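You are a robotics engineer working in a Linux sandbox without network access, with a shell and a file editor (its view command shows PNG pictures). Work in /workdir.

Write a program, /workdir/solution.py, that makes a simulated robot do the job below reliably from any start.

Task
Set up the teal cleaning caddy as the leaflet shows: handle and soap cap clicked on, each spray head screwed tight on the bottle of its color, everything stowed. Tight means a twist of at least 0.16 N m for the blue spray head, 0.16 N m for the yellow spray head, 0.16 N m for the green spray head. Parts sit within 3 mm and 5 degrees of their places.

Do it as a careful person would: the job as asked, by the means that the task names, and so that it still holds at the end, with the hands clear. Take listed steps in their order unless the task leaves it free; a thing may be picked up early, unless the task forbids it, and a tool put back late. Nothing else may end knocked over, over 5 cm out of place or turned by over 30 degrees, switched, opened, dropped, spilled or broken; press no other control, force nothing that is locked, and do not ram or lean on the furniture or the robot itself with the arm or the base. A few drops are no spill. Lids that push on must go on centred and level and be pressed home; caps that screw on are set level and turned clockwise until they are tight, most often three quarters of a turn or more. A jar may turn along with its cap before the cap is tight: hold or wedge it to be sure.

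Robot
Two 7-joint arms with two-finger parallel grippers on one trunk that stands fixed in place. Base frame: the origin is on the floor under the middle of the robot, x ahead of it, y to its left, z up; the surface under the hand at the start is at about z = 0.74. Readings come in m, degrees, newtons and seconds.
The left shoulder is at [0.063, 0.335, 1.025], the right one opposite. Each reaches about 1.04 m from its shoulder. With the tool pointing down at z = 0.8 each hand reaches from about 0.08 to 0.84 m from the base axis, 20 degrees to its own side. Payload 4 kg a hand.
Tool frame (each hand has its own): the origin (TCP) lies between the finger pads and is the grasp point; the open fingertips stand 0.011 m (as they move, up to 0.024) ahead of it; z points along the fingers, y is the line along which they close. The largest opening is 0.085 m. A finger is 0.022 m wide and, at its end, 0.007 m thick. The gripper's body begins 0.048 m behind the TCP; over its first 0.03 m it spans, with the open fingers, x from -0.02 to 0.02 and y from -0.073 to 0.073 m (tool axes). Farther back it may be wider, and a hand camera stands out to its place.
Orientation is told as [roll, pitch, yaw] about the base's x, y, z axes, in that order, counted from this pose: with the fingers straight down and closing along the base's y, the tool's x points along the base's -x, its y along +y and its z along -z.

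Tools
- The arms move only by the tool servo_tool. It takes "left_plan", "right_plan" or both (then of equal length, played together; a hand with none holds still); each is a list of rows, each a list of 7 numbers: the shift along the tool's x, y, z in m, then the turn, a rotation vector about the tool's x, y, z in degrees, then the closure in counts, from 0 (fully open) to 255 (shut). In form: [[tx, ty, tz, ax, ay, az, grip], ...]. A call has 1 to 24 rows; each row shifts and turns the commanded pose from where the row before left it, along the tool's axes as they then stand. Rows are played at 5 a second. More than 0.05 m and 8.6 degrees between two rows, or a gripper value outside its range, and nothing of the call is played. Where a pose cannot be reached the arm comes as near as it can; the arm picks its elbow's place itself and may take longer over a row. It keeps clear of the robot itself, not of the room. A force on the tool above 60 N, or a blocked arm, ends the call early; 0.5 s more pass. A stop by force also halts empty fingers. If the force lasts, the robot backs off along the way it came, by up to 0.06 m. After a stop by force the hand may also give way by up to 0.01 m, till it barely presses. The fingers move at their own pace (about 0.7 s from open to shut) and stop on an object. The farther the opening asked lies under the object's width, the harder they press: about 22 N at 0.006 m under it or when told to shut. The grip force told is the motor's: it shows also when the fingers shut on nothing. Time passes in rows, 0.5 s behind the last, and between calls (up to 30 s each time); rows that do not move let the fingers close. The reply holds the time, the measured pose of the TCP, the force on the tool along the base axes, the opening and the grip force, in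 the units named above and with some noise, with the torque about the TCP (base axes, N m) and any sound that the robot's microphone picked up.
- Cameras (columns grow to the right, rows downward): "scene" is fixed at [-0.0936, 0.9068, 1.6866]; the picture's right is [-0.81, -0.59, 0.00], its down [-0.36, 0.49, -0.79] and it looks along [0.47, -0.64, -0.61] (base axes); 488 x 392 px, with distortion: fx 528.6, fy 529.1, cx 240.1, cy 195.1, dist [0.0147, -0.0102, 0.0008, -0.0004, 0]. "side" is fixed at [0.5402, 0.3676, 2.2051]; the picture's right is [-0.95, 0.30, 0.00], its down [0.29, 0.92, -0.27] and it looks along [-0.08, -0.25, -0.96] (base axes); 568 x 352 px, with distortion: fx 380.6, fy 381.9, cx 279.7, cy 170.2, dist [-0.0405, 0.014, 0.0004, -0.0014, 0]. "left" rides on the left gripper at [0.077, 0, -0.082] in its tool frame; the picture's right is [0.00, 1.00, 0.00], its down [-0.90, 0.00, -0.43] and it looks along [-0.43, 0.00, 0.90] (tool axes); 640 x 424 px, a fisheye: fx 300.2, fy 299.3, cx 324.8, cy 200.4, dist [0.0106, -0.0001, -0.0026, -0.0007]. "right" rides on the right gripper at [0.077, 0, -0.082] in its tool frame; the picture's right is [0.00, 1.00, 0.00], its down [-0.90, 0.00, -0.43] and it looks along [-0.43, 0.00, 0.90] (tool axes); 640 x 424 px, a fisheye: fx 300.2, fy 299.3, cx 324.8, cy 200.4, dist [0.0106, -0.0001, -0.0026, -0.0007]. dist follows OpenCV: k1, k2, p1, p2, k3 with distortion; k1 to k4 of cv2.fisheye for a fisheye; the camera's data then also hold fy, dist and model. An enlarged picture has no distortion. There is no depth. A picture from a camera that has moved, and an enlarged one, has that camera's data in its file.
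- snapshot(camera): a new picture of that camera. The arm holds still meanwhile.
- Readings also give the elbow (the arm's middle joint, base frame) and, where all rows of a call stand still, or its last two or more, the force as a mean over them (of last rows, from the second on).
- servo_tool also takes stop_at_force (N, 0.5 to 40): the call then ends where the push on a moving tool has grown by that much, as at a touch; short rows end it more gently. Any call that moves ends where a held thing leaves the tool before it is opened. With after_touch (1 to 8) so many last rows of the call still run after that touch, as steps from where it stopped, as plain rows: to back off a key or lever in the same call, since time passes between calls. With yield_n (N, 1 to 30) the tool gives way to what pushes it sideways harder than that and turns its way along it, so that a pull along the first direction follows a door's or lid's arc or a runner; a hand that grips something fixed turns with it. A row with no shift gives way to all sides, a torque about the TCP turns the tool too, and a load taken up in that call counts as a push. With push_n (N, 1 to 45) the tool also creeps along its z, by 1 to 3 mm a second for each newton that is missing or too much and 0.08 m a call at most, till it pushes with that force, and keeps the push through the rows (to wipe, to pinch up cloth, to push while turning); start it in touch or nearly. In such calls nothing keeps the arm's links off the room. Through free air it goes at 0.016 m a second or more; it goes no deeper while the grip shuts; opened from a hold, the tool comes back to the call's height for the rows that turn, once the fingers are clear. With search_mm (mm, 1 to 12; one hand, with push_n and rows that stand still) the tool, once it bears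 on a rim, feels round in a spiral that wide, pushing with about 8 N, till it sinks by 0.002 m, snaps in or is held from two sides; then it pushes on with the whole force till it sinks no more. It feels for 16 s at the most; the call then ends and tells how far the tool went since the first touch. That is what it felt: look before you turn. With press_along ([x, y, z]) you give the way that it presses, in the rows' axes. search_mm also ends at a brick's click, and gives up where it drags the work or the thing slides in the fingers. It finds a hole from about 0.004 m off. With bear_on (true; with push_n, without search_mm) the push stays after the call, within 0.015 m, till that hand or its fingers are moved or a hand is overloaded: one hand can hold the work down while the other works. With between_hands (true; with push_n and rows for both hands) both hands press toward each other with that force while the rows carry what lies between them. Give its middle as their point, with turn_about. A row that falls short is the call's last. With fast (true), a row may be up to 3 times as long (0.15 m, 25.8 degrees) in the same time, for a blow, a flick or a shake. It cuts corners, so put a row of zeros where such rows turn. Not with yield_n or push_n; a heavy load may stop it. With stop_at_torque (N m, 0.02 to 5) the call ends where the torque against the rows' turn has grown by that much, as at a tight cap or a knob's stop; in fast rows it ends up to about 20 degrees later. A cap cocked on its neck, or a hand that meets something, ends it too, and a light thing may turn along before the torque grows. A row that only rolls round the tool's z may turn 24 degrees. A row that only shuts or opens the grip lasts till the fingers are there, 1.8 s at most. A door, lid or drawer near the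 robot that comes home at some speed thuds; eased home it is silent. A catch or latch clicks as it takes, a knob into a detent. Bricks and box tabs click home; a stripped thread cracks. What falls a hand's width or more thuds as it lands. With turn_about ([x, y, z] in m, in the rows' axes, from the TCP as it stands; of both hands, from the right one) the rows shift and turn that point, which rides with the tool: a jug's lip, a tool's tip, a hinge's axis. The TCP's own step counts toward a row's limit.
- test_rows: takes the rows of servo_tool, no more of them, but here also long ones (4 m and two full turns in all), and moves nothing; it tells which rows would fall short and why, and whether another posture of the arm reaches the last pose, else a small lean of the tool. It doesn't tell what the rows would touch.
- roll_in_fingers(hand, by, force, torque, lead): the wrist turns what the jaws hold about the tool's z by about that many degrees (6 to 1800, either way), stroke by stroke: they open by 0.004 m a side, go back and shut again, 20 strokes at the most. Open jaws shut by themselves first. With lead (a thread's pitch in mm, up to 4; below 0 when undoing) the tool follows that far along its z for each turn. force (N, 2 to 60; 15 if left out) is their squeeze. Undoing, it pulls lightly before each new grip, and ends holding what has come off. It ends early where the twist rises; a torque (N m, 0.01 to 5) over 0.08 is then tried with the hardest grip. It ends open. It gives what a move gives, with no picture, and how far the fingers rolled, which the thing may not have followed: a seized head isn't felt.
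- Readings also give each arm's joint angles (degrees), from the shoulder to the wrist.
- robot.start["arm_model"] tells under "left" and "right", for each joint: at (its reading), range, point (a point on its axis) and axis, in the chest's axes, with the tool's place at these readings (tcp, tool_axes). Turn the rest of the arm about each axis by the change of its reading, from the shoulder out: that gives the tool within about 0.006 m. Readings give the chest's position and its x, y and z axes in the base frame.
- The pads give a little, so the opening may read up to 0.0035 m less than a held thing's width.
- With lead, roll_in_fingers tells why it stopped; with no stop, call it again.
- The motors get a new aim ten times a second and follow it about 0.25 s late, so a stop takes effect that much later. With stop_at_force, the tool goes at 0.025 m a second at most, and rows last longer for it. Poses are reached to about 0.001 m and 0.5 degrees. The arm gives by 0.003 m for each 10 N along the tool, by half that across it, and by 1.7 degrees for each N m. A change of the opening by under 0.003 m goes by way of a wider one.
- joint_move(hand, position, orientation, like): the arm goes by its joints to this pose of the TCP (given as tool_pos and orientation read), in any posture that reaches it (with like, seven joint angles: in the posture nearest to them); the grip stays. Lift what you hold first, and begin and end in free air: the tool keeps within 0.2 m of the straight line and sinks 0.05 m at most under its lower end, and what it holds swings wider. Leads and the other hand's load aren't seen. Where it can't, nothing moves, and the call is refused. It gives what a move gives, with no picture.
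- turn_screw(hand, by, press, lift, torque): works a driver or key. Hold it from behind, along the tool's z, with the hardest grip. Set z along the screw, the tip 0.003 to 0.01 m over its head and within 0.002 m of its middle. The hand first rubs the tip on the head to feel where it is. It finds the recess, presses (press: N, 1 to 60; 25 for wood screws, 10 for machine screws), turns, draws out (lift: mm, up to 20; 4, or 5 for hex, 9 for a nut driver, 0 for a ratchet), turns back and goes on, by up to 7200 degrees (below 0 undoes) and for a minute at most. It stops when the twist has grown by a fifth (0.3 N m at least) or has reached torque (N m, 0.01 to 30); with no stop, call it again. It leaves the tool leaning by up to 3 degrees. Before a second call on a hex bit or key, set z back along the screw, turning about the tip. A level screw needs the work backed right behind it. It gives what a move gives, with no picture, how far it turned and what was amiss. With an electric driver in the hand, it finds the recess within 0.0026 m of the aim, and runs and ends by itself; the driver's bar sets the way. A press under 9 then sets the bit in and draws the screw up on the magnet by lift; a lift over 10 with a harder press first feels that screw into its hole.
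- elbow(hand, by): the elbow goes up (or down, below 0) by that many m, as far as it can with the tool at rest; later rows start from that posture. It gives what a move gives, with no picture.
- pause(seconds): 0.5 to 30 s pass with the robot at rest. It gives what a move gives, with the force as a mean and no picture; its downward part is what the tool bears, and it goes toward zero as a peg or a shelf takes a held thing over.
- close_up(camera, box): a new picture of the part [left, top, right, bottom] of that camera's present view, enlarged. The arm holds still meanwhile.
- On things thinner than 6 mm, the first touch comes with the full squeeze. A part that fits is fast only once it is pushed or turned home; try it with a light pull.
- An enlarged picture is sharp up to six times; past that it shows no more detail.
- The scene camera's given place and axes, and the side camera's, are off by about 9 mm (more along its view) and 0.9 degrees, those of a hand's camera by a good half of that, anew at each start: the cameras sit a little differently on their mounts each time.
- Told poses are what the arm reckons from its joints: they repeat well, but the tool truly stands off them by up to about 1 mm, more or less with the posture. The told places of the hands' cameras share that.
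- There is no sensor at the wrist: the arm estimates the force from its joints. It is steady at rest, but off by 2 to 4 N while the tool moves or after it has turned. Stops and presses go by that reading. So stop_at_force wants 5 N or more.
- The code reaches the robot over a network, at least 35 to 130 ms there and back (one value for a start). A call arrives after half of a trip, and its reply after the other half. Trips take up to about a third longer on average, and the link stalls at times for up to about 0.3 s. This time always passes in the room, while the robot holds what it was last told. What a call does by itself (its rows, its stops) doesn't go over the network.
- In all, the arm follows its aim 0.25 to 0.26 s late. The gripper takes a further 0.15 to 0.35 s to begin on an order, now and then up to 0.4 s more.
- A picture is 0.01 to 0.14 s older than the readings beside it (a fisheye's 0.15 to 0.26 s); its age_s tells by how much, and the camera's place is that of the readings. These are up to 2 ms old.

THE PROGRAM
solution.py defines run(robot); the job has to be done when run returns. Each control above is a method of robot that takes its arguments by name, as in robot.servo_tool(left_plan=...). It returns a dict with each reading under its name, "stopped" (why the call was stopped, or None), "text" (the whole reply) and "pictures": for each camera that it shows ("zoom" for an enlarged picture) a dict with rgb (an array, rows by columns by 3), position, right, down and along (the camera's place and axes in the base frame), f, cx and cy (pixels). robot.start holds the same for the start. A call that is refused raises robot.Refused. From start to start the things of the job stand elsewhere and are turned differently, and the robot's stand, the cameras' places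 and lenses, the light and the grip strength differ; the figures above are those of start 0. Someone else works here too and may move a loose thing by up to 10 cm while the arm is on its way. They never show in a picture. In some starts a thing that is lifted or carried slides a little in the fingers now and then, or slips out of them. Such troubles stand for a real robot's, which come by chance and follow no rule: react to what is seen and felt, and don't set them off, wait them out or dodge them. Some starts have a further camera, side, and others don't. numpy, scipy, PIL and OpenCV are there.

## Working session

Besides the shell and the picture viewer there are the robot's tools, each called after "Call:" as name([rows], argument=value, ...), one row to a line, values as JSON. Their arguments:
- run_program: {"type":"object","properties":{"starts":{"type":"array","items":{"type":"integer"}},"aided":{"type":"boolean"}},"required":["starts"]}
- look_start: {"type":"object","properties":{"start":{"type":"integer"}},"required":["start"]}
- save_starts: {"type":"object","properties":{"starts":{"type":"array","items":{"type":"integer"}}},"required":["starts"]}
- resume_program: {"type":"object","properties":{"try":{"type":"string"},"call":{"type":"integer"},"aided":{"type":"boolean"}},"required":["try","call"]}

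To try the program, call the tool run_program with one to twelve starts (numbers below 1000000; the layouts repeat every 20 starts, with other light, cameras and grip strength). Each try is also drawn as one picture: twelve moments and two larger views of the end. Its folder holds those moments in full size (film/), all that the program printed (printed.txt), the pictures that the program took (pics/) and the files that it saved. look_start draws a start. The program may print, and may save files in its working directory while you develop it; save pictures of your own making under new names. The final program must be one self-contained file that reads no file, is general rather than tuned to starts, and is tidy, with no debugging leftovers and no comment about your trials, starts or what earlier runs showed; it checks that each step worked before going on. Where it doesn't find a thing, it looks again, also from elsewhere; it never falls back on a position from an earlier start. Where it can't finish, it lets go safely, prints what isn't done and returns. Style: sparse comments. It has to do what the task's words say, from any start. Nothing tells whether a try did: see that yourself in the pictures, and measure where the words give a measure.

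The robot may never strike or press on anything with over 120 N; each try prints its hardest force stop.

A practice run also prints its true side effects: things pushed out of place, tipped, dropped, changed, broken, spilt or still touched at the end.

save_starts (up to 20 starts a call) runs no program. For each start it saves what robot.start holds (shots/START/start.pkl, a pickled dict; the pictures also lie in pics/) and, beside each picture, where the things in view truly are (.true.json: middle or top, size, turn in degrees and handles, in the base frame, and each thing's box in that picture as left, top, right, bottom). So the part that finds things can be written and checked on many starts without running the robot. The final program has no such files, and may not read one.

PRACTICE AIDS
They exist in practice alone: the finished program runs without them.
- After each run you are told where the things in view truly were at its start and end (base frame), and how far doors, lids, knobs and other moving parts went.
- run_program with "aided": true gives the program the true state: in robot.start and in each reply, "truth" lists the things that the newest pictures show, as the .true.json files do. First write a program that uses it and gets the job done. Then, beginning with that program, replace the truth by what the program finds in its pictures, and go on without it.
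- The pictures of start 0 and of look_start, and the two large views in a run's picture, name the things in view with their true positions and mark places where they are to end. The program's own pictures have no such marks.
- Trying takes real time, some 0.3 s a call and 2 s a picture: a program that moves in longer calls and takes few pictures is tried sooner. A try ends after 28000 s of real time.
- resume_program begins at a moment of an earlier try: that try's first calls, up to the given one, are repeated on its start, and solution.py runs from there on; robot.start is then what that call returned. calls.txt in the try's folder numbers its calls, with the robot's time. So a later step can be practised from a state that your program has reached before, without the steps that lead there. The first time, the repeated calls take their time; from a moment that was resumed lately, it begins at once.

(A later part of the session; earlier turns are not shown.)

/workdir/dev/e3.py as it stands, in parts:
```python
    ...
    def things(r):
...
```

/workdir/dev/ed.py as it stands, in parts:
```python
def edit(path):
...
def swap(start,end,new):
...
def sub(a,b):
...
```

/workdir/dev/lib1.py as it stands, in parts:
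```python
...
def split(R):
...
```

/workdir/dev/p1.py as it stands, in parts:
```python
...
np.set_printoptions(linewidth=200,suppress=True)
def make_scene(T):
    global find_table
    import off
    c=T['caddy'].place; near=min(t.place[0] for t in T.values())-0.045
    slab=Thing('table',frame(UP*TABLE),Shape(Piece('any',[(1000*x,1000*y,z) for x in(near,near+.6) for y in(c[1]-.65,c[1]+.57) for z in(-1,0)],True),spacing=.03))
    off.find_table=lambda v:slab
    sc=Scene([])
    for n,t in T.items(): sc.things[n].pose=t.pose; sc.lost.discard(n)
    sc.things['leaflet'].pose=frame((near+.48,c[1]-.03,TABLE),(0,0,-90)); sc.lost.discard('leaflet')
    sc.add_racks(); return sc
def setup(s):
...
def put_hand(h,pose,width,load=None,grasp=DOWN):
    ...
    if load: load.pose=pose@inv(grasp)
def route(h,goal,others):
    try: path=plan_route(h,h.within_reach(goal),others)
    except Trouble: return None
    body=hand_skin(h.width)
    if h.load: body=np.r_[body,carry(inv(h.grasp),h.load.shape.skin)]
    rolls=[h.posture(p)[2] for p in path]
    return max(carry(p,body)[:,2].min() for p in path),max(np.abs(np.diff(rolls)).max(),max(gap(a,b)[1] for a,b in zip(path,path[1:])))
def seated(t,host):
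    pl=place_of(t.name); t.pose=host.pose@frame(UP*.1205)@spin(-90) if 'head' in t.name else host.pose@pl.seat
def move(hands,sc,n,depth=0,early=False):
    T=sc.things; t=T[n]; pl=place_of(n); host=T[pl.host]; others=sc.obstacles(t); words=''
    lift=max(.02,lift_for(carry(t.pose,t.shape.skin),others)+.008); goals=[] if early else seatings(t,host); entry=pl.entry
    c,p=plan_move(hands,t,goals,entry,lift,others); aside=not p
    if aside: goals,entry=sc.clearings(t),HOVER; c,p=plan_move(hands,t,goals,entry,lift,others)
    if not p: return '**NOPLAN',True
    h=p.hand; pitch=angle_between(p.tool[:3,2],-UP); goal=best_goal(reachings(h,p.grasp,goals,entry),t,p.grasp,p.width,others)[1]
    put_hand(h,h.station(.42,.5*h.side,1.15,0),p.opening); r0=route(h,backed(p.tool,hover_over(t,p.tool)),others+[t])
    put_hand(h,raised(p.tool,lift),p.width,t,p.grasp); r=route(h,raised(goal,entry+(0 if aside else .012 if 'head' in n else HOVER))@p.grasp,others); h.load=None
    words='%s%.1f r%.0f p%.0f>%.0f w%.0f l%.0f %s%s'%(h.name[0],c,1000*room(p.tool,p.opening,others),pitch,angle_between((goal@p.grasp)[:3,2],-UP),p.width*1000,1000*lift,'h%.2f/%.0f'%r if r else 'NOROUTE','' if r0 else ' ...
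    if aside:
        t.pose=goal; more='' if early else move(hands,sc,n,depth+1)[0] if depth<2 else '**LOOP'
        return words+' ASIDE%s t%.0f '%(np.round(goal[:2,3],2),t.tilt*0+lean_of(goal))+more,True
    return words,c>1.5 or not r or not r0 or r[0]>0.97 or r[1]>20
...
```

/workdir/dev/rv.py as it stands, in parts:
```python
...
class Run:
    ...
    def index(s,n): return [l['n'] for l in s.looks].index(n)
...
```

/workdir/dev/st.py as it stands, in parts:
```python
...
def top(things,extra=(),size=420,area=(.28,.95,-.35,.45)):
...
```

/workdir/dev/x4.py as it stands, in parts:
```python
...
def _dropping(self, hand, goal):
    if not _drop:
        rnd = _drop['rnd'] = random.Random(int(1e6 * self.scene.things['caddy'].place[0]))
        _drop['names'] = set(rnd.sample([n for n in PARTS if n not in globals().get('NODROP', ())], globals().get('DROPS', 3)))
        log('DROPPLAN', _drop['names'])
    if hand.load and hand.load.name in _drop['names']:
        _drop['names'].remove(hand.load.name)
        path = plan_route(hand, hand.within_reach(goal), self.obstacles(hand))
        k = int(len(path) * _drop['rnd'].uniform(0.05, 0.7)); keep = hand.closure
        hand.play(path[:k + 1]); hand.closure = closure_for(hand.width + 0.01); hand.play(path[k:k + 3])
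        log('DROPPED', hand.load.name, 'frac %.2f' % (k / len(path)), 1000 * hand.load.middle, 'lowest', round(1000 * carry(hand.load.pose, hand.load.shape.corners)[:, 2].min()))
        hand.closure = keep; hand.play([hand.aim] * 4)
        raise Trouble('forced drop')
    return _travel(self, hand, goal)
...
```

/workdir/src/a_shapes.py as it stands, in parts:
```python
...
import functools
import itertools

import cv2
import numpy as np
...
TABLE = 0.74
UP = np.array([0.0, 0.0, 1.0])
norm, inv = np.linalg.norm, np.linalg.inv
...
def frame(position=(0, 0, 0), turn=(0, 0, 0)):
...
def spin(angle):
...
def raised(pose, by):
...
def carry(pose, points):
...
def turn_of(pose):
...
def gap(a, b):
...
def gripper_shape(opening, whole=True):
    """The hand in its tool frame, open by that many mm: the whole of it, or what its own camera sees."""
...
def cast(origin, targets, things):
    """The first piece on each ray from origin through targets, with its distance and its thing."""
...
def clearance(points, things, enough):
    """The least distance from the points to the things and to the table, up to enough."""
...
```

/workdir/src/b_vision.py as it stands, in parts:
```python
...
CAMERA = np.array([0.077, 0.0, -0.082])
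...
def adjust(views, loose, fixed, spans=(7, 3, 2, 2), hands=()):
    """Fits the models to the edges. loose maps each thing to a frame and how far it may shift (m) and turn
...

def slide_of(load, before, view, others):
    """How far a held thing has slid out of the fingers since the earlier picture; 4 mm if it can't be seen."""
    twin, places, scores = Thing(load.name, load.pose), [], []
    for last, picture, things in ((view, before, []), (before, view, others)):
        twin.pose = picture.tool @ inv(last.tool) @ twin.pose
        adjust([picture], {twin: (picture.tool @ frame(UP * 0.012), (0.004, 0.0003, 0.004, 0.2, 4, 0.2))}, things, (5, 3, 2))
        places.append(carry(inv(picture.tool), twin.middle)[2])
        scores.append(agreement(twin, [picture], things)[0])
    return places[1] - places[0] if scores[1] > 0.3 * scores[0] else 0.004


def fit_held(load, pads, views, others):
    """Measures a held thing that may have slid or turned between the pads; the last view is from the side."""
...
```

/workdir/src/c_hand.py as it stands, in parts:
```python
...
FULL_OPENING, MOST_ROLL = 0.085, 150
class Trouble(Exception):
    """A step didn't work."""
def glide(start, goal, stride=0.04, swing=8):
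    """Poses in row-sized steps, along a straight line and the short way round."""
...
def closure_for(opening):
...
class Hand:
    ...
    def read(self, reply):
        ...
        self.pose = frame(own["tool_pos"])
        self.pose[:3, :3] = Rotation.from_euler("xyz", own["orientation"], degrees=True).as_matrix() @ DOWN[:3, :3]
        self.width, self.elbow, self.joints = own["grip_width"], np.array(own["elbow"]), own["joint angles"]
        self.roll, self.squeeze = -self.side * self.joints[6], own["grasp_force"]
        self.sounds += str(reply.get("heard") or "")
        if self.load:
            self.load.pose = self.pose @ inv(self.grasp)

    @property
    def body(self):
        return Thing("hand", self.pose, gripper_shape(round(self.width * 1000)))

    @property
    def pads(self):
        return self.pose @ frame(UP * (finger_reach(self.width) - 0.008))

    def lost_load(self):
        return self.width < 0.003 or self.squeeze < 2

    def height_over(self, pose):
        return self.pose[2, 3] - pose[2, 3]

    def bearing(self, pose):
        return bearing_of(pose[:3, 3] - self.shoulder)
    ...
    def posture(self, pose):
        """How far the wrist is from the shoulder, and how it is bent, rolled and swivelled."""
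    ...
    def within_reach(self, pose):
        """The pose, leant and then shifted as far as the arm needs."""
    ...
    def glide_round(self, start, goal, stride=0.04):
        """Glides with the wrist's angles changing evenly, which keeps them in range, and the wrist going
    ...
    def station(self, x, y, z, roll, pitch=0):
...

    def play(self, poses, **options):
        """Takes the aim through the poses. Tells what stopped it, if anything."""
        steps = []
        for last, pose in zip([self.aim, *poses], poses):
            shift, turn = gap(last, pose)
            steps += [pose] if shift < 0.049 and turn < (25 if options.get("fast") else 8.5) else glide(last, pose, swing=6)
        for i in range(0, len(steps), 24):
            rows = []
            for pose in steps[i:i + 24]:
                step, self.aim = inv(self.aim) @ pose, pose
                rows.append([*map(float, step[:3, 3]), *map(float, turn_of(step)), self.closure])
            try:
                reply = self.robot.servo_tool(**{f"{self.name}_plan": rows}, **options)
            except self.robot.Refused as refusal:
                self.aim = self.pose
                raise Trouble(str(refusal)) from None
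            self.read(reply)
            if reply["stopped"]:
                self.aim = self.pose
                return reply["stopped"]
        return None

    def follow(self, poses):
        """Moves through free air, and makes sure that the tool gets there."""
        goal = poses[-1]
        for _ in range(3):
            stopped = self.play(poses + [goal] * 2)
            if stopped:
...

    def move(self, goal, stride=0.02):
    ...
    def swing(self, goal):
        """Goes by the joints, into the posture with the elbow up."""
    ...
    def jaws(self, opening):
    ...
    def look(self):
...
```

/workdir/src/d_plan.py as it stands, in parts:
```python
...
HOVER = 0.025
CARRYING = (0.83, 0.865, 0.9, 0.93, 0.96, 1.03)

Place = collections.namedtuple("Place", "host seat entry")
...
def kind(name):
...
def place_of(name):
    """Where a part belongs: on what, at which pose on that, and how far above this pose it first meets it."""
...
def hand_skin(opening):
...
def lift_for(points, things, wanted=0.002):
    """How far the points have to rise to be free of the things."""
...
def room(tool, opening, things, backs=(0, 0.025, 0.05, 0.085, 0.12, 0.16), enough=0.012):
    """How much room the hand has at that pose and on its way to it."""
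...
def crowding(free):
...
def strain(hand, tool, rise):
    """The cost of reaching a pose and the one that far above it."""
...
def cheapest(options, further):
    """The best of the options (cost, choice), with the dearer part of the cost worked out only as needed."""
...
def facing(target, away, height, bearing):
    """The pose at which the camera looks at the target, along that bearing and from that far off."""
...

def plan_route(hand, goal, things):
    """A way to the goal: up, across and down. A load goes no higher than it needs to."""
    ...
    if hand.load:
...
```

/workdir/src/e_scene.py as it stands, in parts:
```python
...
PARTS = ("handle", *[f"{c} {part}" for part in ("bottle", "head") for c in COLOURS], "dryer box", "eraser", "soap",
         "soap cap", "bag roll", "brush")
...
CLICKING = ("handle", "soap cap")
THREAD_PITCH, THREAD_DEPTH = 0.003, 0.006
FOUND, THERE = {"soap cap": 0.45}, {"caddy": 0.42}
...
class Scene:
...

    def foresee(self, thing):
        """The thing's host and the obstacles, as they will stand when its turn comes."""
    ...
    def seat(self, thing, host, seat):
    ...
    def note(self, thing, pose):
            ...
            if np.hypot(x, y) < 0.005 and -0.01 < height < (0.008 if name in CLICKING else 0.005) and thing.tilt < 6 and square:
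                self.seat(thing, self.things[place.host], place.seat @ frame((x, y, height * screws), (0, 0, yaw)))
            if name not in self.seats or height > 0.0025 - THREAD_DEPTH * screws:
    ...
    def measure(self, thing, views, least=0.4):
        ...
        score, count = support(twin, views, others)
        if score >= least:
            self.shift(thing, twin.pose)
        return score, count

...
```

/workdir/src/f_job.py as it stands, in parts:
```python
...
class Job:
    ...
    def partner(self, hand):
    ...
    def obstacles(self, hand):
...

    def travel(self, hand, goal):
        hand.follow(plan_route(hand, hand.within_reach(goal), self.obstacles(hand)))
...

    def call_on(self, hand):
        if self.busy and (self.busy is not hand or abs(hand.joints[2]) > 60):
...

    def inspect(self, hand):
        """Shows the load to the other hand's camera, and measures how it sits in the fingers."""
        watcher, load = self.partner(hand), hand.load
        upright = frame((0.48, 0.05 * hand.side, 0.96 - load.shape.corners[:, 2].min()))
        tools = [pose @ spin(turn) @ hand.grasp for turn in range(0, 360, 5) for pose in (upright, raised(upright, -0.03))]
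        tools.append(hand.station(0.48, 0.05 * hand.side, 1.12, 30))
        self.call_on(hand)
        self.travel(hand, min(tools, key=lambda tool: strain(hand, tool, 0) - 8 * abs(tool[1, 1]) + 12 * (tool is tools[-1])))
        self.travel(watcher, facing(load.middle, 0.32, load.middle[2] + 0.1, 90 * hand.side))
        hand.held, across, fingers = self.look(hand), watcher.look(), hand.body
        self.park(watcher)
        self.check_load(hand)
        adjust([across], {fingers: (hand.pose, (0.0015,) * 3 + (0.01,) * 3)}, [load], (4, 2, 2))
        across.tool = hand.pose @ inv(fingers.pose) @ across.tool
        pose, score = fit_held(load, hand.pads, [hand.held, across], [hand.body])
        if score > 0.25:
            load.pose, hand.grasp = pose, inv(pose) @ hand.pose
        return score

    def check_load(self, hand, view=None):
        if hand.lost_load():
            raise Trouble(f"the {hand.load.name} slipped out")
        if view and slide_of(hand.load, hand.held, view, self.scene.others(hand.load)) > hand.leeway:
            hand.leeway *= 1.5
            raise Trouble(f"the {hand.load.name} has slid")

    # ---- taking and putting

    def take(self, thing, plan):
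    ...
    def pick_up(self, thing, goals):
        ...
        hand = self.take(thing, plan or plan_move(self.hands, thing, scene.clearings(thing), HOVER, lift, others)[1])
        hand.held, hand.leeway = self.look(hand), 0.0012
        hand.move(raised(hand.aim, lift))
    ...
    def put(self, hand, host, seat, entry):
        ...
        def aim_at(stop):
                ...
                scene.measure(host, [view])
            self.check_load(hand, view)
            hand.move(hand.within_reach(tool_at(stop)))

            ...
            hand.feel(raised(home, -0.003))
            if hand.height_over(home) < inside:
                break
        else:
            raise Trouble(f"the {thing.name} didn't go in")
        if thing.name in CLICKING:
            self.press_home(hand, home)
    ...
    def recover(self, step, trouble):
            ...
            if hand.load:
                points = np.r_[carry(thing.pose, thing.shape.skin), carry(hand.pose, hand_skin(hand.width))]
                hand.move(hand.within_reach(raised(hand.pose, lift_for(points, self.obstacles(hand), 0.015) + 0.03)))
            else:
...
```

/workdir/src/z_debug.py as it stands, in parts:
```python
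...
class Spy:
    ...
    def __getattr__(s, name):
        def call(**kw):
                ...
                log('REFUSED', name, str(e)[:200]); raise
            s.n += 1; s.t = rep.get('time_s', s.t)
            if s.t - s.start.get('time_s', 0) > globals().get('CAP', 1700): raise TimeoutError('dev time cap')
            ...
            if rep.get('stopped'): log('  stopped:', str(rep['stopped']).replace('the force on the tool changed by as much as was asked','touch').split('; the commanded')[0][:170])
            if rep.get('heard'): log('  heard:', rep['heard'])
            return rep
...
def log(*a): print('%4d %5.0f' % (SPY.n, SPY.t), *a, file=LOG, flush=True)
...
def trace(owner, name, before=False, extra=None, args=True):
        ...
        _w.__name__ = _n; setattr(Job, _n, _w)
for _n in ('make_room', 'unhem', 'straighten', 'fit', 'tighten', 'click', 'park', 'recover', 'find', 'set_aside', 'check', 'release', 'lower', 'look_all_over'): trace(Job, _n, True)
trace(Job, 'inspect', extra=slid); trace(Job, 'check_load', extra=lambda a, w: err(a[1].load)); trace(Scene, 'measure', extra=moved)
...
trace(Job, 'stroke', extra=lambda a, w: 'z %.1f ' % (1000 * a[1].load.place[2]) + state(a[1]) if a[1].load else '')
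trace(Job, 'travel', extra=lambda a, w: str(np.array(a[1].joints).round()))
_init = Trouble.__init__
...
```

```bash
cd /workdir; python3 - <<'E'
import sys; sys.path.insert(0,'dev')
import ed
ed.edit('a_shapes.py')
ed.sub('import itertools\n','import itertools\nimport re\n')

ed.edit('b_vision.py')
ed.sub('''def slide_of(load, before, view, others):
    """How far a held thing has slid out of the fingers since the earlier picture; 4 mm if it can't be seen."""''',
'''def slide_of(load, before, view, others):
    """How far a held thing has slid out of the fingers since the earlier picture, if that can be seen."""''')
ed.sub("if scores[1] > 0.3 * scores[0] else 0.004","if scores[1] > 0.3 * scores[0] else None")

ed.edit('c_hand.py')
ed.swap('    def play(self','    def follow(','''    def rows(self, poses):
        steps = [inv(last) @ pose for last, pose in zip([self.aim, *poses], poses)]
        return {f"{self.name}_plan": [[*map(float, step[:3, 3]), *map(float, turn_of(step)), self.closure] for step in steps]}

    def can_follow(self, poses):
        try:
            verdict = self.robot.test_rows(**self.rows(poses[::-(len(poses) // 24 + 1)][::-1]))["text"]
        except self.robot.Refused:
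            return False
        shortfalls = re.findall(r"short by ([\\d.]+) m and ([\\d.]+) degrees", verdict)
        return all(float(shift) < 0.008 and float(turn) < 3 for shift, turn in shortfalls)

    def play(self, poses, **options):
        """Takes the aim through the poses. Tells what stopped it, if anything."""
        steps = []
        for last, pose in zip([self.aim, *poses], poses):
            shift, turn = gap(last, pose)
            steps += [pose] if shift < 0.049 and turn < (25 if options.get("fast") else 8.5) else glide(last, pose, swing=6)
        for batch in (steps[i:i + 24] for i in range(0, len(steps), 24)):
            try:
                reply = self.robot.servo_tool(**self.rows(batch), **options)
            except self.robot.Refused as refusal:
                raise Trouble(str(refusal)) from None
            self.read(reply)
            self.aim = self.pose if reply["stopped"] else batch[-1]
            if reply["stopped"]:
                return reply["stopped"]
        return None

''')
ed.sub('''    @property
    def pads(self):''','''    @property
    def skin(self):
        """Points all over the hand and its load, in the tool's frame."""
        own = gripper_shape(round(1000 * min(max(self.width, FULL_OPENING * (1 - self.closure / 255)), FULL_OPENING))).skin
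        return np.r_[own, carry(inv(self.grasp), self.load.shape.skin)] if self.load else own

    @property
    def pads(self):''')

ed.edit('d_plan.py')
ed.sub('CARRYING = (0.83, 0.865, 0.9, 0.93, 0.96, 1.03)\n','CARRYING, ROAMING = (0.83, 0.865, 0.9, 0.93, 0.96, 1.03), (0.955, 1.03, 0.92, 0.89, 0.86)\n')
ed.swap('def plan_route(','','''class Relief:
    """How high one has to stay over each spot of the table, and how risky a fall would be there."""

    def __init__(self, things, area):
        points, self.area = np.concatenate([carry(thing.pose, thing.shape.skin) for thing in things]), area
        heights = np.full((300, 400), TABLE, np.float32)
        np.maximum.at(heights, self.cells(points), points[:, 2])
        self.heights = cv2.dilate(heights, cv2.getStructuringElement(cv2.MORPH_ELLIPSE, (13, 13))) + 0.027

    @staticmethod
    def cells(points):
        return tuple(np.moveaxis(np.clip((points[..., :2] + (0.1, 1)) / 0.005, 0, (299, 399)).astype(int), -1, 0))

    def rise(self, points):
        return (self.heights[self.cells(points)] - points[..., 2]).max(-1)

    def fall(self, points):
        """How far a thing would fall; near the table's edge that counts as more."""
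        (near, far, right, left), (x, y, _) = self.area, points.mean(-2).T
        inside = np.min([x - near, far - x, y - right, left - y], axis=0)
        return points[..., 2].min(-1) - TABLE + 2 * np.maximum(0.12 - inside, 0)


def spread(poses, points):
    return np.einsum("nij,pj->npi", poses[:, :3, :3], points, optimize=True) + poses[:, None, :3, 3]


def climb(hand, pose, rise):
    return [hand.within_reach(raised(pose, by)) for by in np.linspace(0, max(rise, 0), int(max(rise, 0) / 0.035) + 2)[1:]]


def low_ways(hand, goal, relief):
    """Ways that keep the load close over what stands on the table, bent round tall things; the lowest first."""
    shift, turn = gap(hand.aim, goal)
    straight = np.array([hand.aim, *hand.glide_round(hand.aim, goal, max(shift, turn / 175, 0.01) / 40)])
    aside, share = np.cross(UP, goal[:3, 3] - hand.aim[:3, 3]), np.linspace(0, 1, len(straight))
    body, load = spread(straight, hand.skin[::3]), spread(straight @ inv(hand.grasp), hand.load.shape.corners)
    turns, ways = [gap(a, b)[1] / 220 for a, b in zip(straight, straight[1:])], []
    bulges = itertools.product((-0.22, -0.16, -0.11, -0.07, -0.035, 0.035, 0.07, 0.11, 0.16, 0.22), (0.3, 0.5, 0.7))
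    for bulge, peak in ((0, 0.5), *bulges):
        if abs(bulge) <= norm(aside):
            offsets = np.outer(np.sin(np.interp(share, (0, peak, 1), (0, np.pi / 2, np.pi))), aside) * bulge / (norm(aside) + 1e-9)
            steps = np.maximum(norm(np.diff(straight[:, :2, 3] + offsets[:, :2], axis=0), axis=1), turns)
            along, heights = np.r_[0, np.cumsum(steps)], straight[:, 2, 3] + relief.rise(body + offsets[:, None])
            heights[[0, -1]] = np.maximum(heights, straight[:, 2, 3])[[0, -1]]
            offsets[:, 2] = (heights - 1.2 * abs(along - along[:, None])).max(1) - straight[:, 2, 3]
            poses = straight.copy()
            poses[:, :3, 3] += offsets
            ways.append(((relief.fall(load + offsets[:, None])[1:] + 0.03) @ steps, poses, steps))
    for _, poses, steps in sorted(ways, key=lambda way: way[0]):
        rows = np.cumsum(np.hypot(steps, np.diff(poses[:, 2, 3]))) // 0.03
        across = [*poses[1:-1][np.diff(rows) > 0], poses[-1]]
        if min(map(hand.slack, across)) > -0.02:
            down = climb(hand, goal, poses[-1, 2, 3] - goal[2, 3])[-2::-1]
            yield climb(hand, hand.aim, poses[0, 2, 3] - hand.aim[2, 3]), [*map(hand.within_reach, across)], down + [goal]


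def level_ways(hand, goal, heights):
    """Ways that go up, across at one height, and down."""
    body = hand.skin
    for height in heights:
        def up(pose):
            return climb(hand, pose, height - carry(pose, body)[:, 2].min())

        first, last = up(hand.aim), up(goal)[::-1]
        yield first, [up(pose)[-1] for pose in hand.glide_round(first[-1], last[0])], last[1:] + [goal]


def plan_route(hand, goal, things, relief=None):
    """The first way to the goal that is clear and that the arm can follow, else the one with the most room.
    A load goes no higher than it has to, so that it wouldn't fall far."""
    body, best = hand.skin, (0.07, None)
    low = itertools.islice(low_ways(hand, goal, relief), 5) if hand.load and relief else ()
    for legs in itertools.chain(low, level_ways(hand, goal, CARRYING if hand.load else ROAMING)):
        spare, last = 1, hand.aim
        for leg, margin in zip(legs, (0.008, 0.022, 0.008)):
            for pose in leg:
                for between in glide(last, pose, stride=0.015, swing=4) if spare > best[0] else ():
                    wanted = min(margin, 0.4 * gap(between, hand.aim)[0], 0.4 * gap(between, goal)[0])
                    if wanted > 0.002:
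                        spare = min(spare, clearance(carry(between, body), things, wanted) / wanted)
                last = pose
        route = [pose for leg in legs for pose in leg + leg[-1:]][:-1]
        if spare > best[0] + 0.05 and hand.can_follow(route):
            best = spare, route
        if best[0] > 0.95:
            break
    return best[1]
''')

ed.edit('e_scene.py')
ed.sub('''    def foresee(self''','''    def relief(self, *but):
        return Relief(self.others(*but), self.area)

    def foresee(self''')
ed.sub('''                self.seat(thing, self.things[place.host], place.seat @ frame((x, y, height * screws), (0, 0, yaw)))''',
'''                x, y = np.array([x, y]) * PLAY / max(np.hypot(x, y), PLAY)
                self.seat(thing, self.things[place.host], place.seat @ frame((x, y, height * screws), (0, 0, yaw)))''')
ed.sub('THREAD_PITCH, THREAD_DEPTH = 0.003, 0.006','THREAD_PITCH, THREAD_DEPTH, PLAY = 0.003, 0.006, 0.002')
ed.sub('''        if score >= least:
            self.shift(thing, twin.pose)
        return score, count''','''        if score >= least and (thing.name not in self.seats or count > 40 and self.off_seat(twin) < 1.5 * PLAY):
            self.shift(thing, twin.pose)
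        return score, count

    def off_seat(self, thing):
        place = place_of(thing.name)
        return norm((thing.place - (self.things[place.host].pose @ place.seat)[:3, 3])[:2])''')

ed.edit('f_job.py')
ed.swap('    def travel(self','    def call_on(','''    def route(self, hand, goal):
        relief = self.scene.relief(hand.load) if hand.load and not self.scene.lost else None
        return plan_route(hand, hand.within_reach(goal), self.obstacles(hand), relief)

    def travel(self, hand, goal):
        route = self.route(hand, goal)
        if not route and abs(hand.joints[2]) > 30:
            self.unwind(hand)
            route = self.route(hand, goal)
        if not route:
            raise Trouble(f"no clear way for the {hand.name} hand")
        hand.follow(route)

    def rest(self, hand):
        return hand.station(0.42, 0.52 if hand.side > 0 else max(self.scene.area[2] + 0.07, -0.52), 1.15, 0)

    def unwind(self, hand):
        """Rises as far as the arm will, and goes to rest by the joints, which puts the arm in its usual posture."""
        hand.play(climb(hand, hand.aim, 1.04 - carry(hand.aim, hand.skin)[:, 2].min()))
        hand.aim = hand.pose
        if carry(hand.pose, hand.skin)[:, 2].min() > 0.98:
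            hand.swing(self.rest(hand))

    def park(self, hand):
        self.travel(hand, self.rest(hand))
        if abs(hand.joints[2]) > 30:
            hand.swing(self.rest(hand))
        if hand is self.busy:
            self.busy = None

''')
ed.swap('    def inspect(self','    # ---- taking','''    def inspect(self, hand):
        """Shows the load to the other hand's camera, and measures how it sits in the fingers."""
        watcher, load, others = self.partner(hand), hand.load, self.scene.others(hand.load)
        self.call_on(hand)
        tool, eye = plan_showing(hand, watcher, self.scene.relief(load), others, self.scene.walls)
        self.travel(hand, tool)
        try:
            self.travel(watcher, eye)
            hand.held, across, fingers = self.look(hand), watcher.look(), hand.body
        finally:
            self.park(watcher)
        self.check_load(hand)
        adjust([across], {fingers: (hand.pose, (0.0015,) * 3 + (0.01,) * 3)}, [load, *others], (4, 2, 2))
        across.tool = hand.pose @ inv(fingers.pose) @ across.tool
        pose, score = fit_held(load, hand.pads, [hand.held, across], [hand.body, *others])
        if score > 0.25:
            load.pose, hand.grasp = pose, inv(pose) @ hand.pose
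        return score

    def check_load(self, hand, view=None, must_show=False):
        if hand.lost_load():
            raise Trouble(f"the {hand.load.name} slipped out")
        slide = slide_of(hand.load, hand.held, view, self.scene.others(hand.load)) if view else 0
        if (0.003 * must_show if slide is None else slide) > hand.leeway:
            hand.leeway *= 1.5
            raise Trouble(f"the {hand.load.name} has slid")

''')
ed.sub('hand.held, hand.leeway = self.look(hand), 0.0012','hand.held, hand.leeway = self.look(hand), 0.0015')
ed.sub('            self.check_load(hand, view)\n','            self.check_load(hand, view, stop is over)\n')
ed.sub('''            if hand.height_over(home) < inside:
                break
        else:
            raise Trouble(f"the {thing.name} didn't go in")
''','''            if hand.height_over(home) < (entry - 0.008 if thing.name == "handle" else inside):
                break
        if hand.height_over(home) >= inside:
            if host.name in scene.seats:
                scene.seat(host, scene.things["caddy"], place_of(host.name).seat)
            raise Trouble(f"the {thing.name} didn't go in")
''')
ed.sub('''                points = np.r_[carry(thing.pose, thing.shape.skin), carry(hand.pose, hand_skin(hand.width))]
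                hand.move(hand.within_reach(raised(hand.pose, lift_for(points, self.obstacles(hand), 0.015) + 0.03)))''',
'''                lift = lift_for(carry(hand.pose, hand.skin), self.obstacles(hand), 0.015)
                hand.move(hand.within_reach(raised(hand.pose, lift + 0.03 * (lift > 0))))''')

ed.edit('d_plan.py')
ed.sub('''def spread(poses''','''def plan_showing(hand, watcher, relief, others, walls):
    """Where to hold the load, low and upright, and from where the other hand sees it free along the jaws."""
    load, body, options = hand.load, hand.skin[::3], []
    turns = [spin(turn) @ hand.grasp for turn in range(0, 360, 10)] + [hand.station(0.48, 0, 1, 30)]
    for x, y, turn in itertools.product((0.42, 0.48, 0.55), np.arange(-0.05, 0.32, 0.06), turns):
        tool = turn.copy()
        tool[:2, 3] += (x, y * hand.side) - carry(turn @ inv(hand.grasp), load.shape.middle)[:2]
        tool = raised(tool, relief.rise(carry(tool, body)) + 0.005)
        pose = tool @ inv(hand.grasp)
        cost = strain(hand, tool, 0) + 8 * (1 - abs(tool[1, 1])) + 12 * (turn is turns[-1]) + 3 * gap(hand.aim, tool)[0]
        options.append((cost + 20 * relief.fall(carry(pose, load.shape.corners)), (tool, pose)))

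    def sight(pose, eye):
        cluttered = np.isfinite(cast(carry(eye, CAMERA), carry(pose, load.shape.points[:40]), others)[0]).mean()
        return 4 * cluttered + crowding(room(eye, FULL_OPENING, [*others, walls], (0,), 0.037) - 0.025), eye

    def further(choice):
        middle = carry(choice[1], load.shape.middle)
        eyes = [(above, facing(middle, 0.32, middle[2] + above, 90 * hand.side)) for above in (0.1, 0.15, 0.2, 0.25, 0.3)]
        cost, eye = cheapest([(strain(watcher, eye, 0) + 8 * above, eye) for above, eye in eyes], lambda eye: sight(choice[1], eye))
        return cost, (choice[0], eye)

    choice = cheapest(options, further)[1]
    if not choice:
        raise Trouble(f"no room to look at the {load.name}")
    return choice


def spread(poses''')
E
python3 - <<'E'
s=open('/workdir/dev/p1.py').read()
a=s.index('def route(h'); b=s.index('def seated')
s=s[:a]+'''Hand.can_follow=lambda h,p:True
LOW=[]
def route(h,goal,others,sc=None):
    t0=time.time(); path=plan_route(h,h.within_reach(goal),others,sc and sc.relief(h.load))
    if not path: return None
    body=h.skin
    if h.load:
        f=lambda path:[carry(p@inv(h.grasp),h.load.shape.corners)[:,2].min()-TABLE for p in path]
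        dt=time.time()-t0; old=plan_route(h,h.within_reach(goal),others)
        LOW.append((h.load.name,np.mean(f(path)),max(f(path)),len(path),np.mean(f(old)) if old else np.nan,len(old or []),dt))
    rolls=[h.posture(p)[2] for p in path]
    return max(carry(p,body)[:,2].min() for p in path),max(np.abs(np.diff(rolls)).max(),max(gap(a,b)[1] for a,b in zip(path,path[1:])))
'''+s[b:]
s=s.replace("HOVER))@p.grasp,others); h.load=None","HOVER))@p.grasp,others,sc)\n    if SHOW and (n=='handle' or rng0.random()<.25):\n        t0=time.time(); put_hand(h,raised(goal,entry+HOVER)@p.grasp,p.width,t,p.grasp) if n!='handle' else 0\n        try: tool,eye=plan_showing(h,hands[h is hands[0]],sc.relief(t),sc.others(t),sc.walls); print('   show',n,np.round(tool[:3,3],2),'fall %.0f eye'%(1000*(carry(tool@inv(p.grasp),t.shape.corners)[:,2].min()-TABLE)),np.round(carry(eye,CAMERA),2),'%.1fs'%(time.time()-t0))\n        except Trouble as e: print('   show',n,e)\n    h.load=None")
s=s.replace("def make_scene","import os; SHOW=os.environ.get('SHOW'); rng0=np.random.default_rng(0)\ndef make_scene",1)
s+='''  for k in dict.fromkeys(kind(l[0]) for l in LOW): print(k,'mean fall %.3f max %.3f rows %.0f | old %.3f rows %.0f | %.1fs'%tuple(np.nanmean([l[1:] for l in LOW if kind(l[0])==k],0)))
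'''
open('/workdir/dev/p1.py','w').write(s)
E
export OMP_NUM_THREADS=1 OPENBLAS_NUM_THREADS=1; cd dev; SHOW=1 timeout 500 python3 p1.py 19 18 2 2>&1 | cut -c1-250
```

```text
   show handle [ 0.55 -0.31  1.04] fall 134 eye [0.55 0.01 1.05] 3.8s
   show green bottle [0.48 0.19 0.91] fall 32 eye [ 0.48 -0.13  0.99] 3.8s
   show blue head [0.47 0.19 0.93] fall 32 eye [ 0.48 -0.13  0.95] 2.3s
   show brush [ 0.55 -0.25  0.86] fall 32 eye [0.55 0.07 1.07] 1.8s
19 83s eer r3.2 r12 p0>0 w24 l20 h0.95/8
   show handle [ 0.55 -0.31  1.03] fall 127 eye [0.55 0.01 1.05] 1.9s
   show yellow bottle [0.55 0.07 0.97] fall 92 eye [ 0.55 -0.25  1.  ] 2.0s
   show blue head [0.57 0.13 0.93] fall 32 eye [ 0.55 -0.19  0.95] 1.5s
   show soap [ 0.48 -0.25  0.89] fall 32 eye [0.48 0.07 0.92] 2.3s
   show soap cap [ 0.55 -0.31  0.9 ] fall 127 eye [0.55 0.01 0.98] 2.7s
18 77s yhe l1.8 r12 p16>16 w19 l112 h0.93/9 | ghe l2.7 r12 p32>32 w19 l112 h0.95/4 | eer r3.0 r12 p16>16 w24 l20 h0.93/11
   show handle [ 0.42 -0.31  0.94] fall 32 eye [0.42 0.01 0.95] 1.8s
   show soap [0.42 0.19 0.89] fall 32 eye [ 0.42 -0.13  0.97] 5.9s
2 88s eer r3.0 r12 p8>8 w24 l20 h0.93/9
handle mean fall 0.099 max 0.123 rows 21 | old 0.117 rows 18 | 0.3s
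bottle mean fall 0.124 max 0.192 rows 21 | old 0.154 rows 19 | 0.3s
head mean fall 0.119 max 0.190 rows 27 | old 0.189 rows 20 | 0.3s
box mean fall 0.134 max 0.200 rows 30 | old 0.154 rows 25 | 0.5s
eraser mean fall 0.134 max 0.199 rows 22 | old 0.141 rows 22 | 0.3s
soap mean fall 0.122 max 0.198 rows 18 | old 0.131 rows 15 | 0.2s
cap mean fall 0.127 max 0.198 rows 20 | old 0.138 rows 16 | 0.2s
roll mean fall 0.107 max 0.197 rows 23 | old 0.126 rows 18 | 0.3s
brush mean fall 0.085 max 0.155 rows 24 | old 0.150 rows 22 | 0.3s
```

```bash
cd /workdir/dev; cat > p5.py <<'E'
"""p5.py layout parts: draws the routes, labelled with the fall in cm"""
from p1 import *
import p1
from st import top
def draw(sc,h,path,area=(.2,.95,-.65,.6),size=330):
    im=top(sc.others(h.load),area=area,size=size); k=size/(area[1]-area[0])
    px=lambda p:(int((area[3]-p[1])*k),int((area[1]-p[0])*k))
    cv2.rectangle(im,px((sc.area[0],sc.area[2])),px((sc.area[1],sc.area[3])),(0,0,0),1)
    for p in path:
        P=p@inv(h.grasp); f=carry(P,h.load.shape.corners)[:,2].min()-TABLE
        cv2.circle(im,px(carry(P,h.load.shape.middle)),4,(0,int(255*max(0,1-f/.2)),int(255*min(1,f/.15))),-1)
    cv2.putText(im,h.load.name+' '+' '.join('%d'%(100*(carry(p@inv(h.grasp),h.load.shape.corners)[:,2].min()-TABLE)) for p in path),(3,12),0,.36,(0,0,0),1)
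    return im
ims=[]; _r=p1.route
def route(h,goal,others,sc=None):
    if h.load and h.load.name in sys.argv[2].split(','): ims.append(draw(sc,h,plan_route(h,h.within_reach(goal),others,sc.relief(h.load))))
    return (0,0)
p1.route=route
hands,sc=setup(int(sys.argv[1])); T=sc.things
for n in PARTS:
    if n in sys.argv[2].split(','): move(hands,sc,n)
    seated(T[n],T[place_of(n).host])
ims+=[ims[0]*0]*(len(ims)%2)
cv2.imwrite('t.png',np.vstack([np.hstack(ims[i:i+2]) for i in range(0,len(ims),2)]))
E
export OMP_NUM_THREADS=1 OPENBLAS_NUM_THREADS=1; timeout 500 python3 p5.py 19 "blue bottle,green bottle,yellow head,dryer box,soap,brush" 2>&1 | tail -5
```

```text
(no output)
```

View /workdir/dev/t.png

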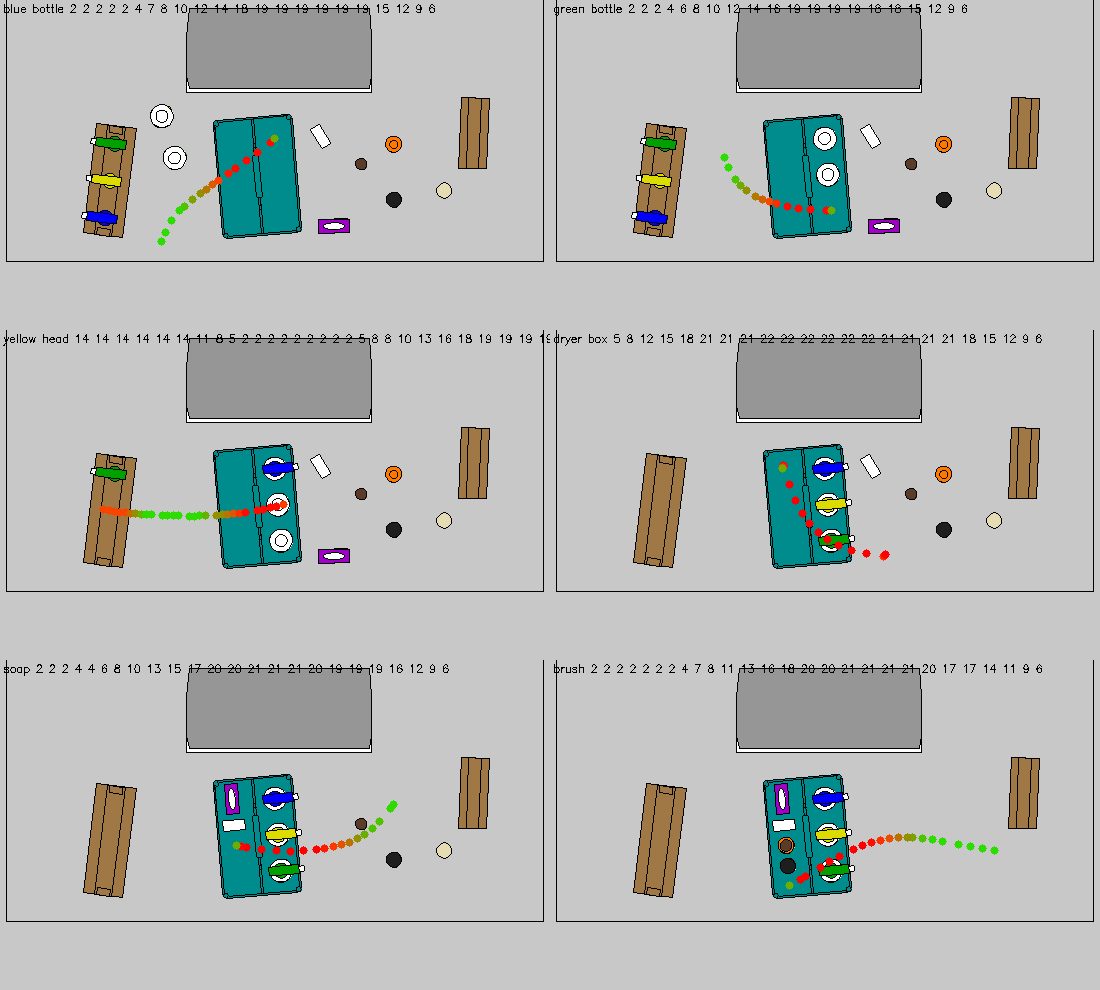

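```bash
cd /workdir; sed -i 's/(heights - 1.2 \* abs(along/(heights - 2 * abs(along/' src/d_plan.py; python3 - <<'E'
s=open('/workdir/dev/x4.py').read()
s=s.replace("path = plan_route(hand, hand.within_reach(goal), self.obstacles(hand))","path = self.route(hand, goal)").replace("uniform(0.05, 0.7)","uniform(0.05, 0.85)").replace("get('DROPS', 3)","get('DROPS', 2)")
s=s.replace("hand.play(path[:k + 1]); hand.closure = closure_for(hand.width + 0.01); hand.play(path[k:k + 3])","j = max(k - 4, 0); hand.play(path[:j + 1]); hand.closure = closure_for(hand.width + 0.01); hand.play(path[j + 1:j + 6] or path[-1:])")
open('/workdir/dev/x4.py','w').write(s)
s=open('/workdir/src/z_debug.py').read()
s=s.replace("'lower', 'look_all_over')","'lower', 'look_all_over', 'unwind')").replace("trace(Job, 'travel'","trace(globals(), 'plan_showing'); trace(Job, 'travel'")
s=s.replace("            if rep.get('heard')","            if name == 'test_rows' and 'every row' not in rep['text']: log('  TEST', rep['text'][:300])\n            if rep.get('heard')")
s=s.replace("s.n += 1; s.t =","s.n += globals().get('COUNT_TESTS', 1) or name != 'test_rows'; s.t =")
open('/workdir/src/z_debug.py','w').write(s)
E
cat runs/033_start70/calls.txt | head -8; export OMP_NUM_THREADS=1 OPENBLAS_NUM_THREADS=1; cd dev; (timeout 560 python3 p4.py 5 22 head | cut -c1-170 > /tmp/a.txt &  timeout 560 python3 p4.py 6 30 bottle box eraser soap cap roll brush | cut -c1-170 > /tmp/b.txt; wait); cat /tmp/a.txt /tmp/b.txt
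```

```text
1 7.5 s joint_move
2 7.5 s test_rows
3 12.9 s servo_tool
4 16.1 s servo_tool
5 19.6 s servo_tool
6 21.2 s elbow
7 21.3 s test_rows
8 21.4 s test_rows
13 green head    [0.73 0.21] top 113 near stand 20: l8.2 r9 p24>66 w59 l20 h0.91/9 3s
 1 yellow head   [0.63 0.25] top  24 near stand -1: l23.8 r6 p16>16 w58 l20 h0.88/9 ASIDE[0.46 0.19] t90 r7.2 r12 p40>50 w80 l20 h0.95/9 10s
 2 blue head     [0.45 0.19] top 124 near stand -1: r22.6 r9 p16>16 w58 l20 NOROUTE ASIDE[ 0.4  -0.45] t90 r21.6 r12 p8>8 w80 l20 h0.77/0 ASIDE[ 0.4  -0.45] t90 r21.6 r12
17 green head    [0.59 0.18] top-111 near stand 22: r7.1 r12 p24>66 w80 l20 h0.93/12 2s
 7 blue head     [0.5  0.29] top-156 near caddy 35: l7.9 r12 p24>66 w80 l20 h0.91/19 2s
17 yellow head   [0.52 0.33] top 125 near stand 7: l7.1 r12 p40>50 w80 l20 NOROUTE 1s
16 yellow head   [0.61 0.55] top-140 near stand 4: l8.8 r12 p16>74 w59 l20 h0.94/10 2s
 5 blue head     [0.59 0.26] top  41 near stand -1: l24.8 r9 p16>16 w58 l20 h0.94/9 ASIDE[ 0.49 -0.16] t90 l7.9 r5 p48>42 w80 l20 h0.93/8 12s
 3 yellow head   [0.55 0.3 ] top -52 near stand 7: l7.5 r10 p24>66 w80 l20 NOROUTE 1s
15 blue head     [0.41 0.41] top-176 near stand 7: l23.0 r12 p8>8 w80 l20 h0.93/4 ASIDE[ 0.34 -0.06] t90 l7.1 r12 p40>50 w80 l20 h0.93/11 11s
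 0 yellow head   [0.66 0.28] top -64 near stand 7: l8.0 r12 p16>74 w80 l20 NOROUTE 1s
18 yellow head   [0.67 0.1 ] top  12 near leaflet 2: l25.6 r4 p8>8 w58 l20 h0.89/8 ASIDE[0.48 0.38] t90 l6.9 r12 p40>50 w80 l20 h0.93/11 9s
10 yellow head   [0.69 0.29] top-168 near leaflet 14: l7.5 r12 p16>74 w80 l20 h0.91/6 3s
 3 blue head     [0.54 0.29] top  27 near stand -1: l26.2 r2 p40>40 w58 l20 NOROUTE ASIDE[0.48 0.26] t90 r8.4 r12 p32>58 w80 l20 h0.93/9 9s
 3 green head    [0.55 0.3 ] top 116 near stand -1: l24.6 r3 p16>16 w58 l20 NOROUTE ASIDE[0.47 0.23] t90 r7.8 r12 p40>50 w80 l20 h0.93/11 10s
17 yellow head   [0.43 0.15] top 120 near stand -1: l22.2 r11 p0>0 w58 l20 h0.94/5 ASIDE[0.72 0.34] t90 l8.4 r12 p16>74 w80 l20 h0.91/12 15s
 5 green head    [0.63 0.26] top-158 near leaflet 15: l10.4 r5 p0>90 w58 l20 h0.91/7 2s
10 yellow head   [0.66 0.3 ] top-165 near leaflet 15: l7.8 r12 p8>82 w80 l20 h0.91/7 2s
 0 green head    [0.79 0.27] top-104 near stand 4: **NOPLAN 3s
 2 blue head     [0.48 0.23] top-170 near stand -1: **NOPLAN 13s
14 yellow head   [0.67 0.26] top 152 near stand -1: l24.5 r3 p16>16 w58 l20 NOROUTE ASIDE[0.4  0.45] t90 l22.5 r12 p8>8 w80 l20 h0.77/0 ASIDE[0.4  0.45] t90 l22.5 r12 p8>
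 4 green head    [0.66 0.53] top-160 near stand -1: **NOPLAN 9s
 8 eraser        [ 0.82 -0.28] top-138 near leaflet -0: r6.9 r4 p16>74 w24 l20 h0.96/10 5s
 7 bag roll      [ 0.66 -0.18] top 123 near holder 48: r3.3 r8 p34>56 w34 l20 h0.91/8 4s
 3 green bottle  [0.51 0.25] top-133 near stand 20: r3.8 r9 p37>56 w27 l20 h0.93/14 5s
 9 brush         [ 0.53 -0.3 ] top -72 near caddy 8: r4.1 r10 p34>56 w34 l20 h0.87/10 5s
 2 blue bottle   [0.35 0.16] top 132 near soap 13: r3.5 r12 p34>56 w27 l20 h0.93/7 4s
 0 yellow bottle [0.82 0.2 ] top   4 near leaflet 8: l21.7 r9 p16>16 w53 l20 h0.98/9 ASIDE[0.49 0.38] t90 l3.0 r11 p50>40 w27 l20 h0.93/17 12s
 7 green bottle  [0.48 0.31] top-145 near caddy 55: l3.5 r9 p37>56 w27 l20 h0.93/11 4s
 1 soap cap      [ 0.64 -0.21] top  77 near caddy 26: r7.6 r5 p0>90 w26 l20 h0.86/9 5s
12 soap          [ 0.36 -0.08] top 107 near brush 27: r3.5 r11 p42>48 w18 l20 h0.93/9 3s
 3 eraser        [ 0.44 -0.15] top 118 near caddy 28: l5.9 r7 p16>74 w24 l20 h0.95/9 ASIDE[0.5  0.24] t0 l3.0 r12 p8>8 w24 l20 h0.93/7 23s
 8 green bottle  [0.49 0.15] top  18 near caddy 22: l5.8 r9 p35>58 w53 l20 h0.95/9 ASIDE[0.54 0.44] t0 l0.7 r12 p16>16 w27 l20 h0.93/7 24s
 1 dryer box     [ 0.73 -0.2 ] top  97 near leaflet 19: r7.2 r7 p0>90 w30 l20 h0.95/11 ASIDE[0.49 0.2 ] t0 l0.6 r12 p8>8 w30 l20 h0.93/9 18s
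 6 dryer box     [ 0.41 -0.32] top  22 near brush 44: r4.2 r7 p50>40 w30 l20 h0.83/9 ASIDE[ 0.73 -0.44] t0 r1.2 r12 p0>0 w30 l20 h0.88/8 8s
16 soap cap      [ 0.46 -0.29] top  39 near holder 177: r4.4 r6 p34>56 w26 l20 h0.95/9 3s
13 green bottle  [0.59 0.21] top  12 near caddy 14: l5.7 r9 p32>58 w53 l20 h0.93/8 3s
16 soap cap      [ 0.54 -0.07] top -63 near brush 11: **NOPLAN 29s
 0 brush         [ 0.53 -0.13] top 108 near caddy 13: r9.0 r1 p8>82 w34 l20 h0.94/12 ASIDE[0.48 0.24] t0 l0.6 r12 p8>8 w34 l20 h0.95/3 58s
10 yellow bottle [0.57 0.25] top -25 near green bottle 15: l5.6 r12 p24>66 w31 l20 h0.93/9 3s
 3 green bottle  [0.4  0.27] top -80 near stand 17: r3.2 r12 p34>56 w27 l20 h0.93/12 4s
 1 soap cap      [ 0.56 -0.23] top-178 near caddy 41: l6.4 r2 p34>56 w26 l20 h0.92/12 8s
 3 soap          [ 0.61 -0.08] top  55 near brush 10: r8.8 r2 p17>82 w37 l20 h0.95/9 ASIDE[0.5  0.24] t0 l0.6 r12 p8>8 w18 l20 h0.93/5 32s
 1 soap          [ 0.43 -0.05] top -31 near caddy 26: l7.1 r3 p32>58 w37 l20 h0.90/8 9s
15 dryer box     [ 0.5  -0.22] top-156 near soap cap 26: l10.5 r1 p24>66 w30 l20 h0.93/8 3s
15 dryer box     [ 0.34 -0.08] top 156 near eraser 52: r4.7 r9 p42>48 w70 l20 h0.93/10 2s
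13 soap cap      [ 0.61 -0.13] top -24 near bag roll 35: r5.5 r9 p24>66 w26 l20 h0.93/11 4s
15 brush         [ 0.59 -0.31] top 157 near leaflet 24: r4.1 r10 p34>56 w34 l20 h0.87/10 4s
16 brush         [ 0.61 -0.03] top -14 near caddy 6: r7.2 r9 p16>74 w34 l20 h0.94/9 5s
 9 dryer box     [ 0.45 -0.57] top 159 near holder 57: r18.9 r12 p0>0 w30 l20 h0.95/3 ASIDE[0.54 0.14] t90 r3.9 r12 p50>40 w30 l20 h0.95/11 16s
 8 green bottle  [0.64 0.42] top 143 near stand 20: l4.7 r11 p50>40 w27 l20 h0.95/10 6s
 8 blue bottle   [0.59 0.21] top-166 near stand 4: l2.8 r12 p42>48 w27 l20 h0.94/12 5s
```

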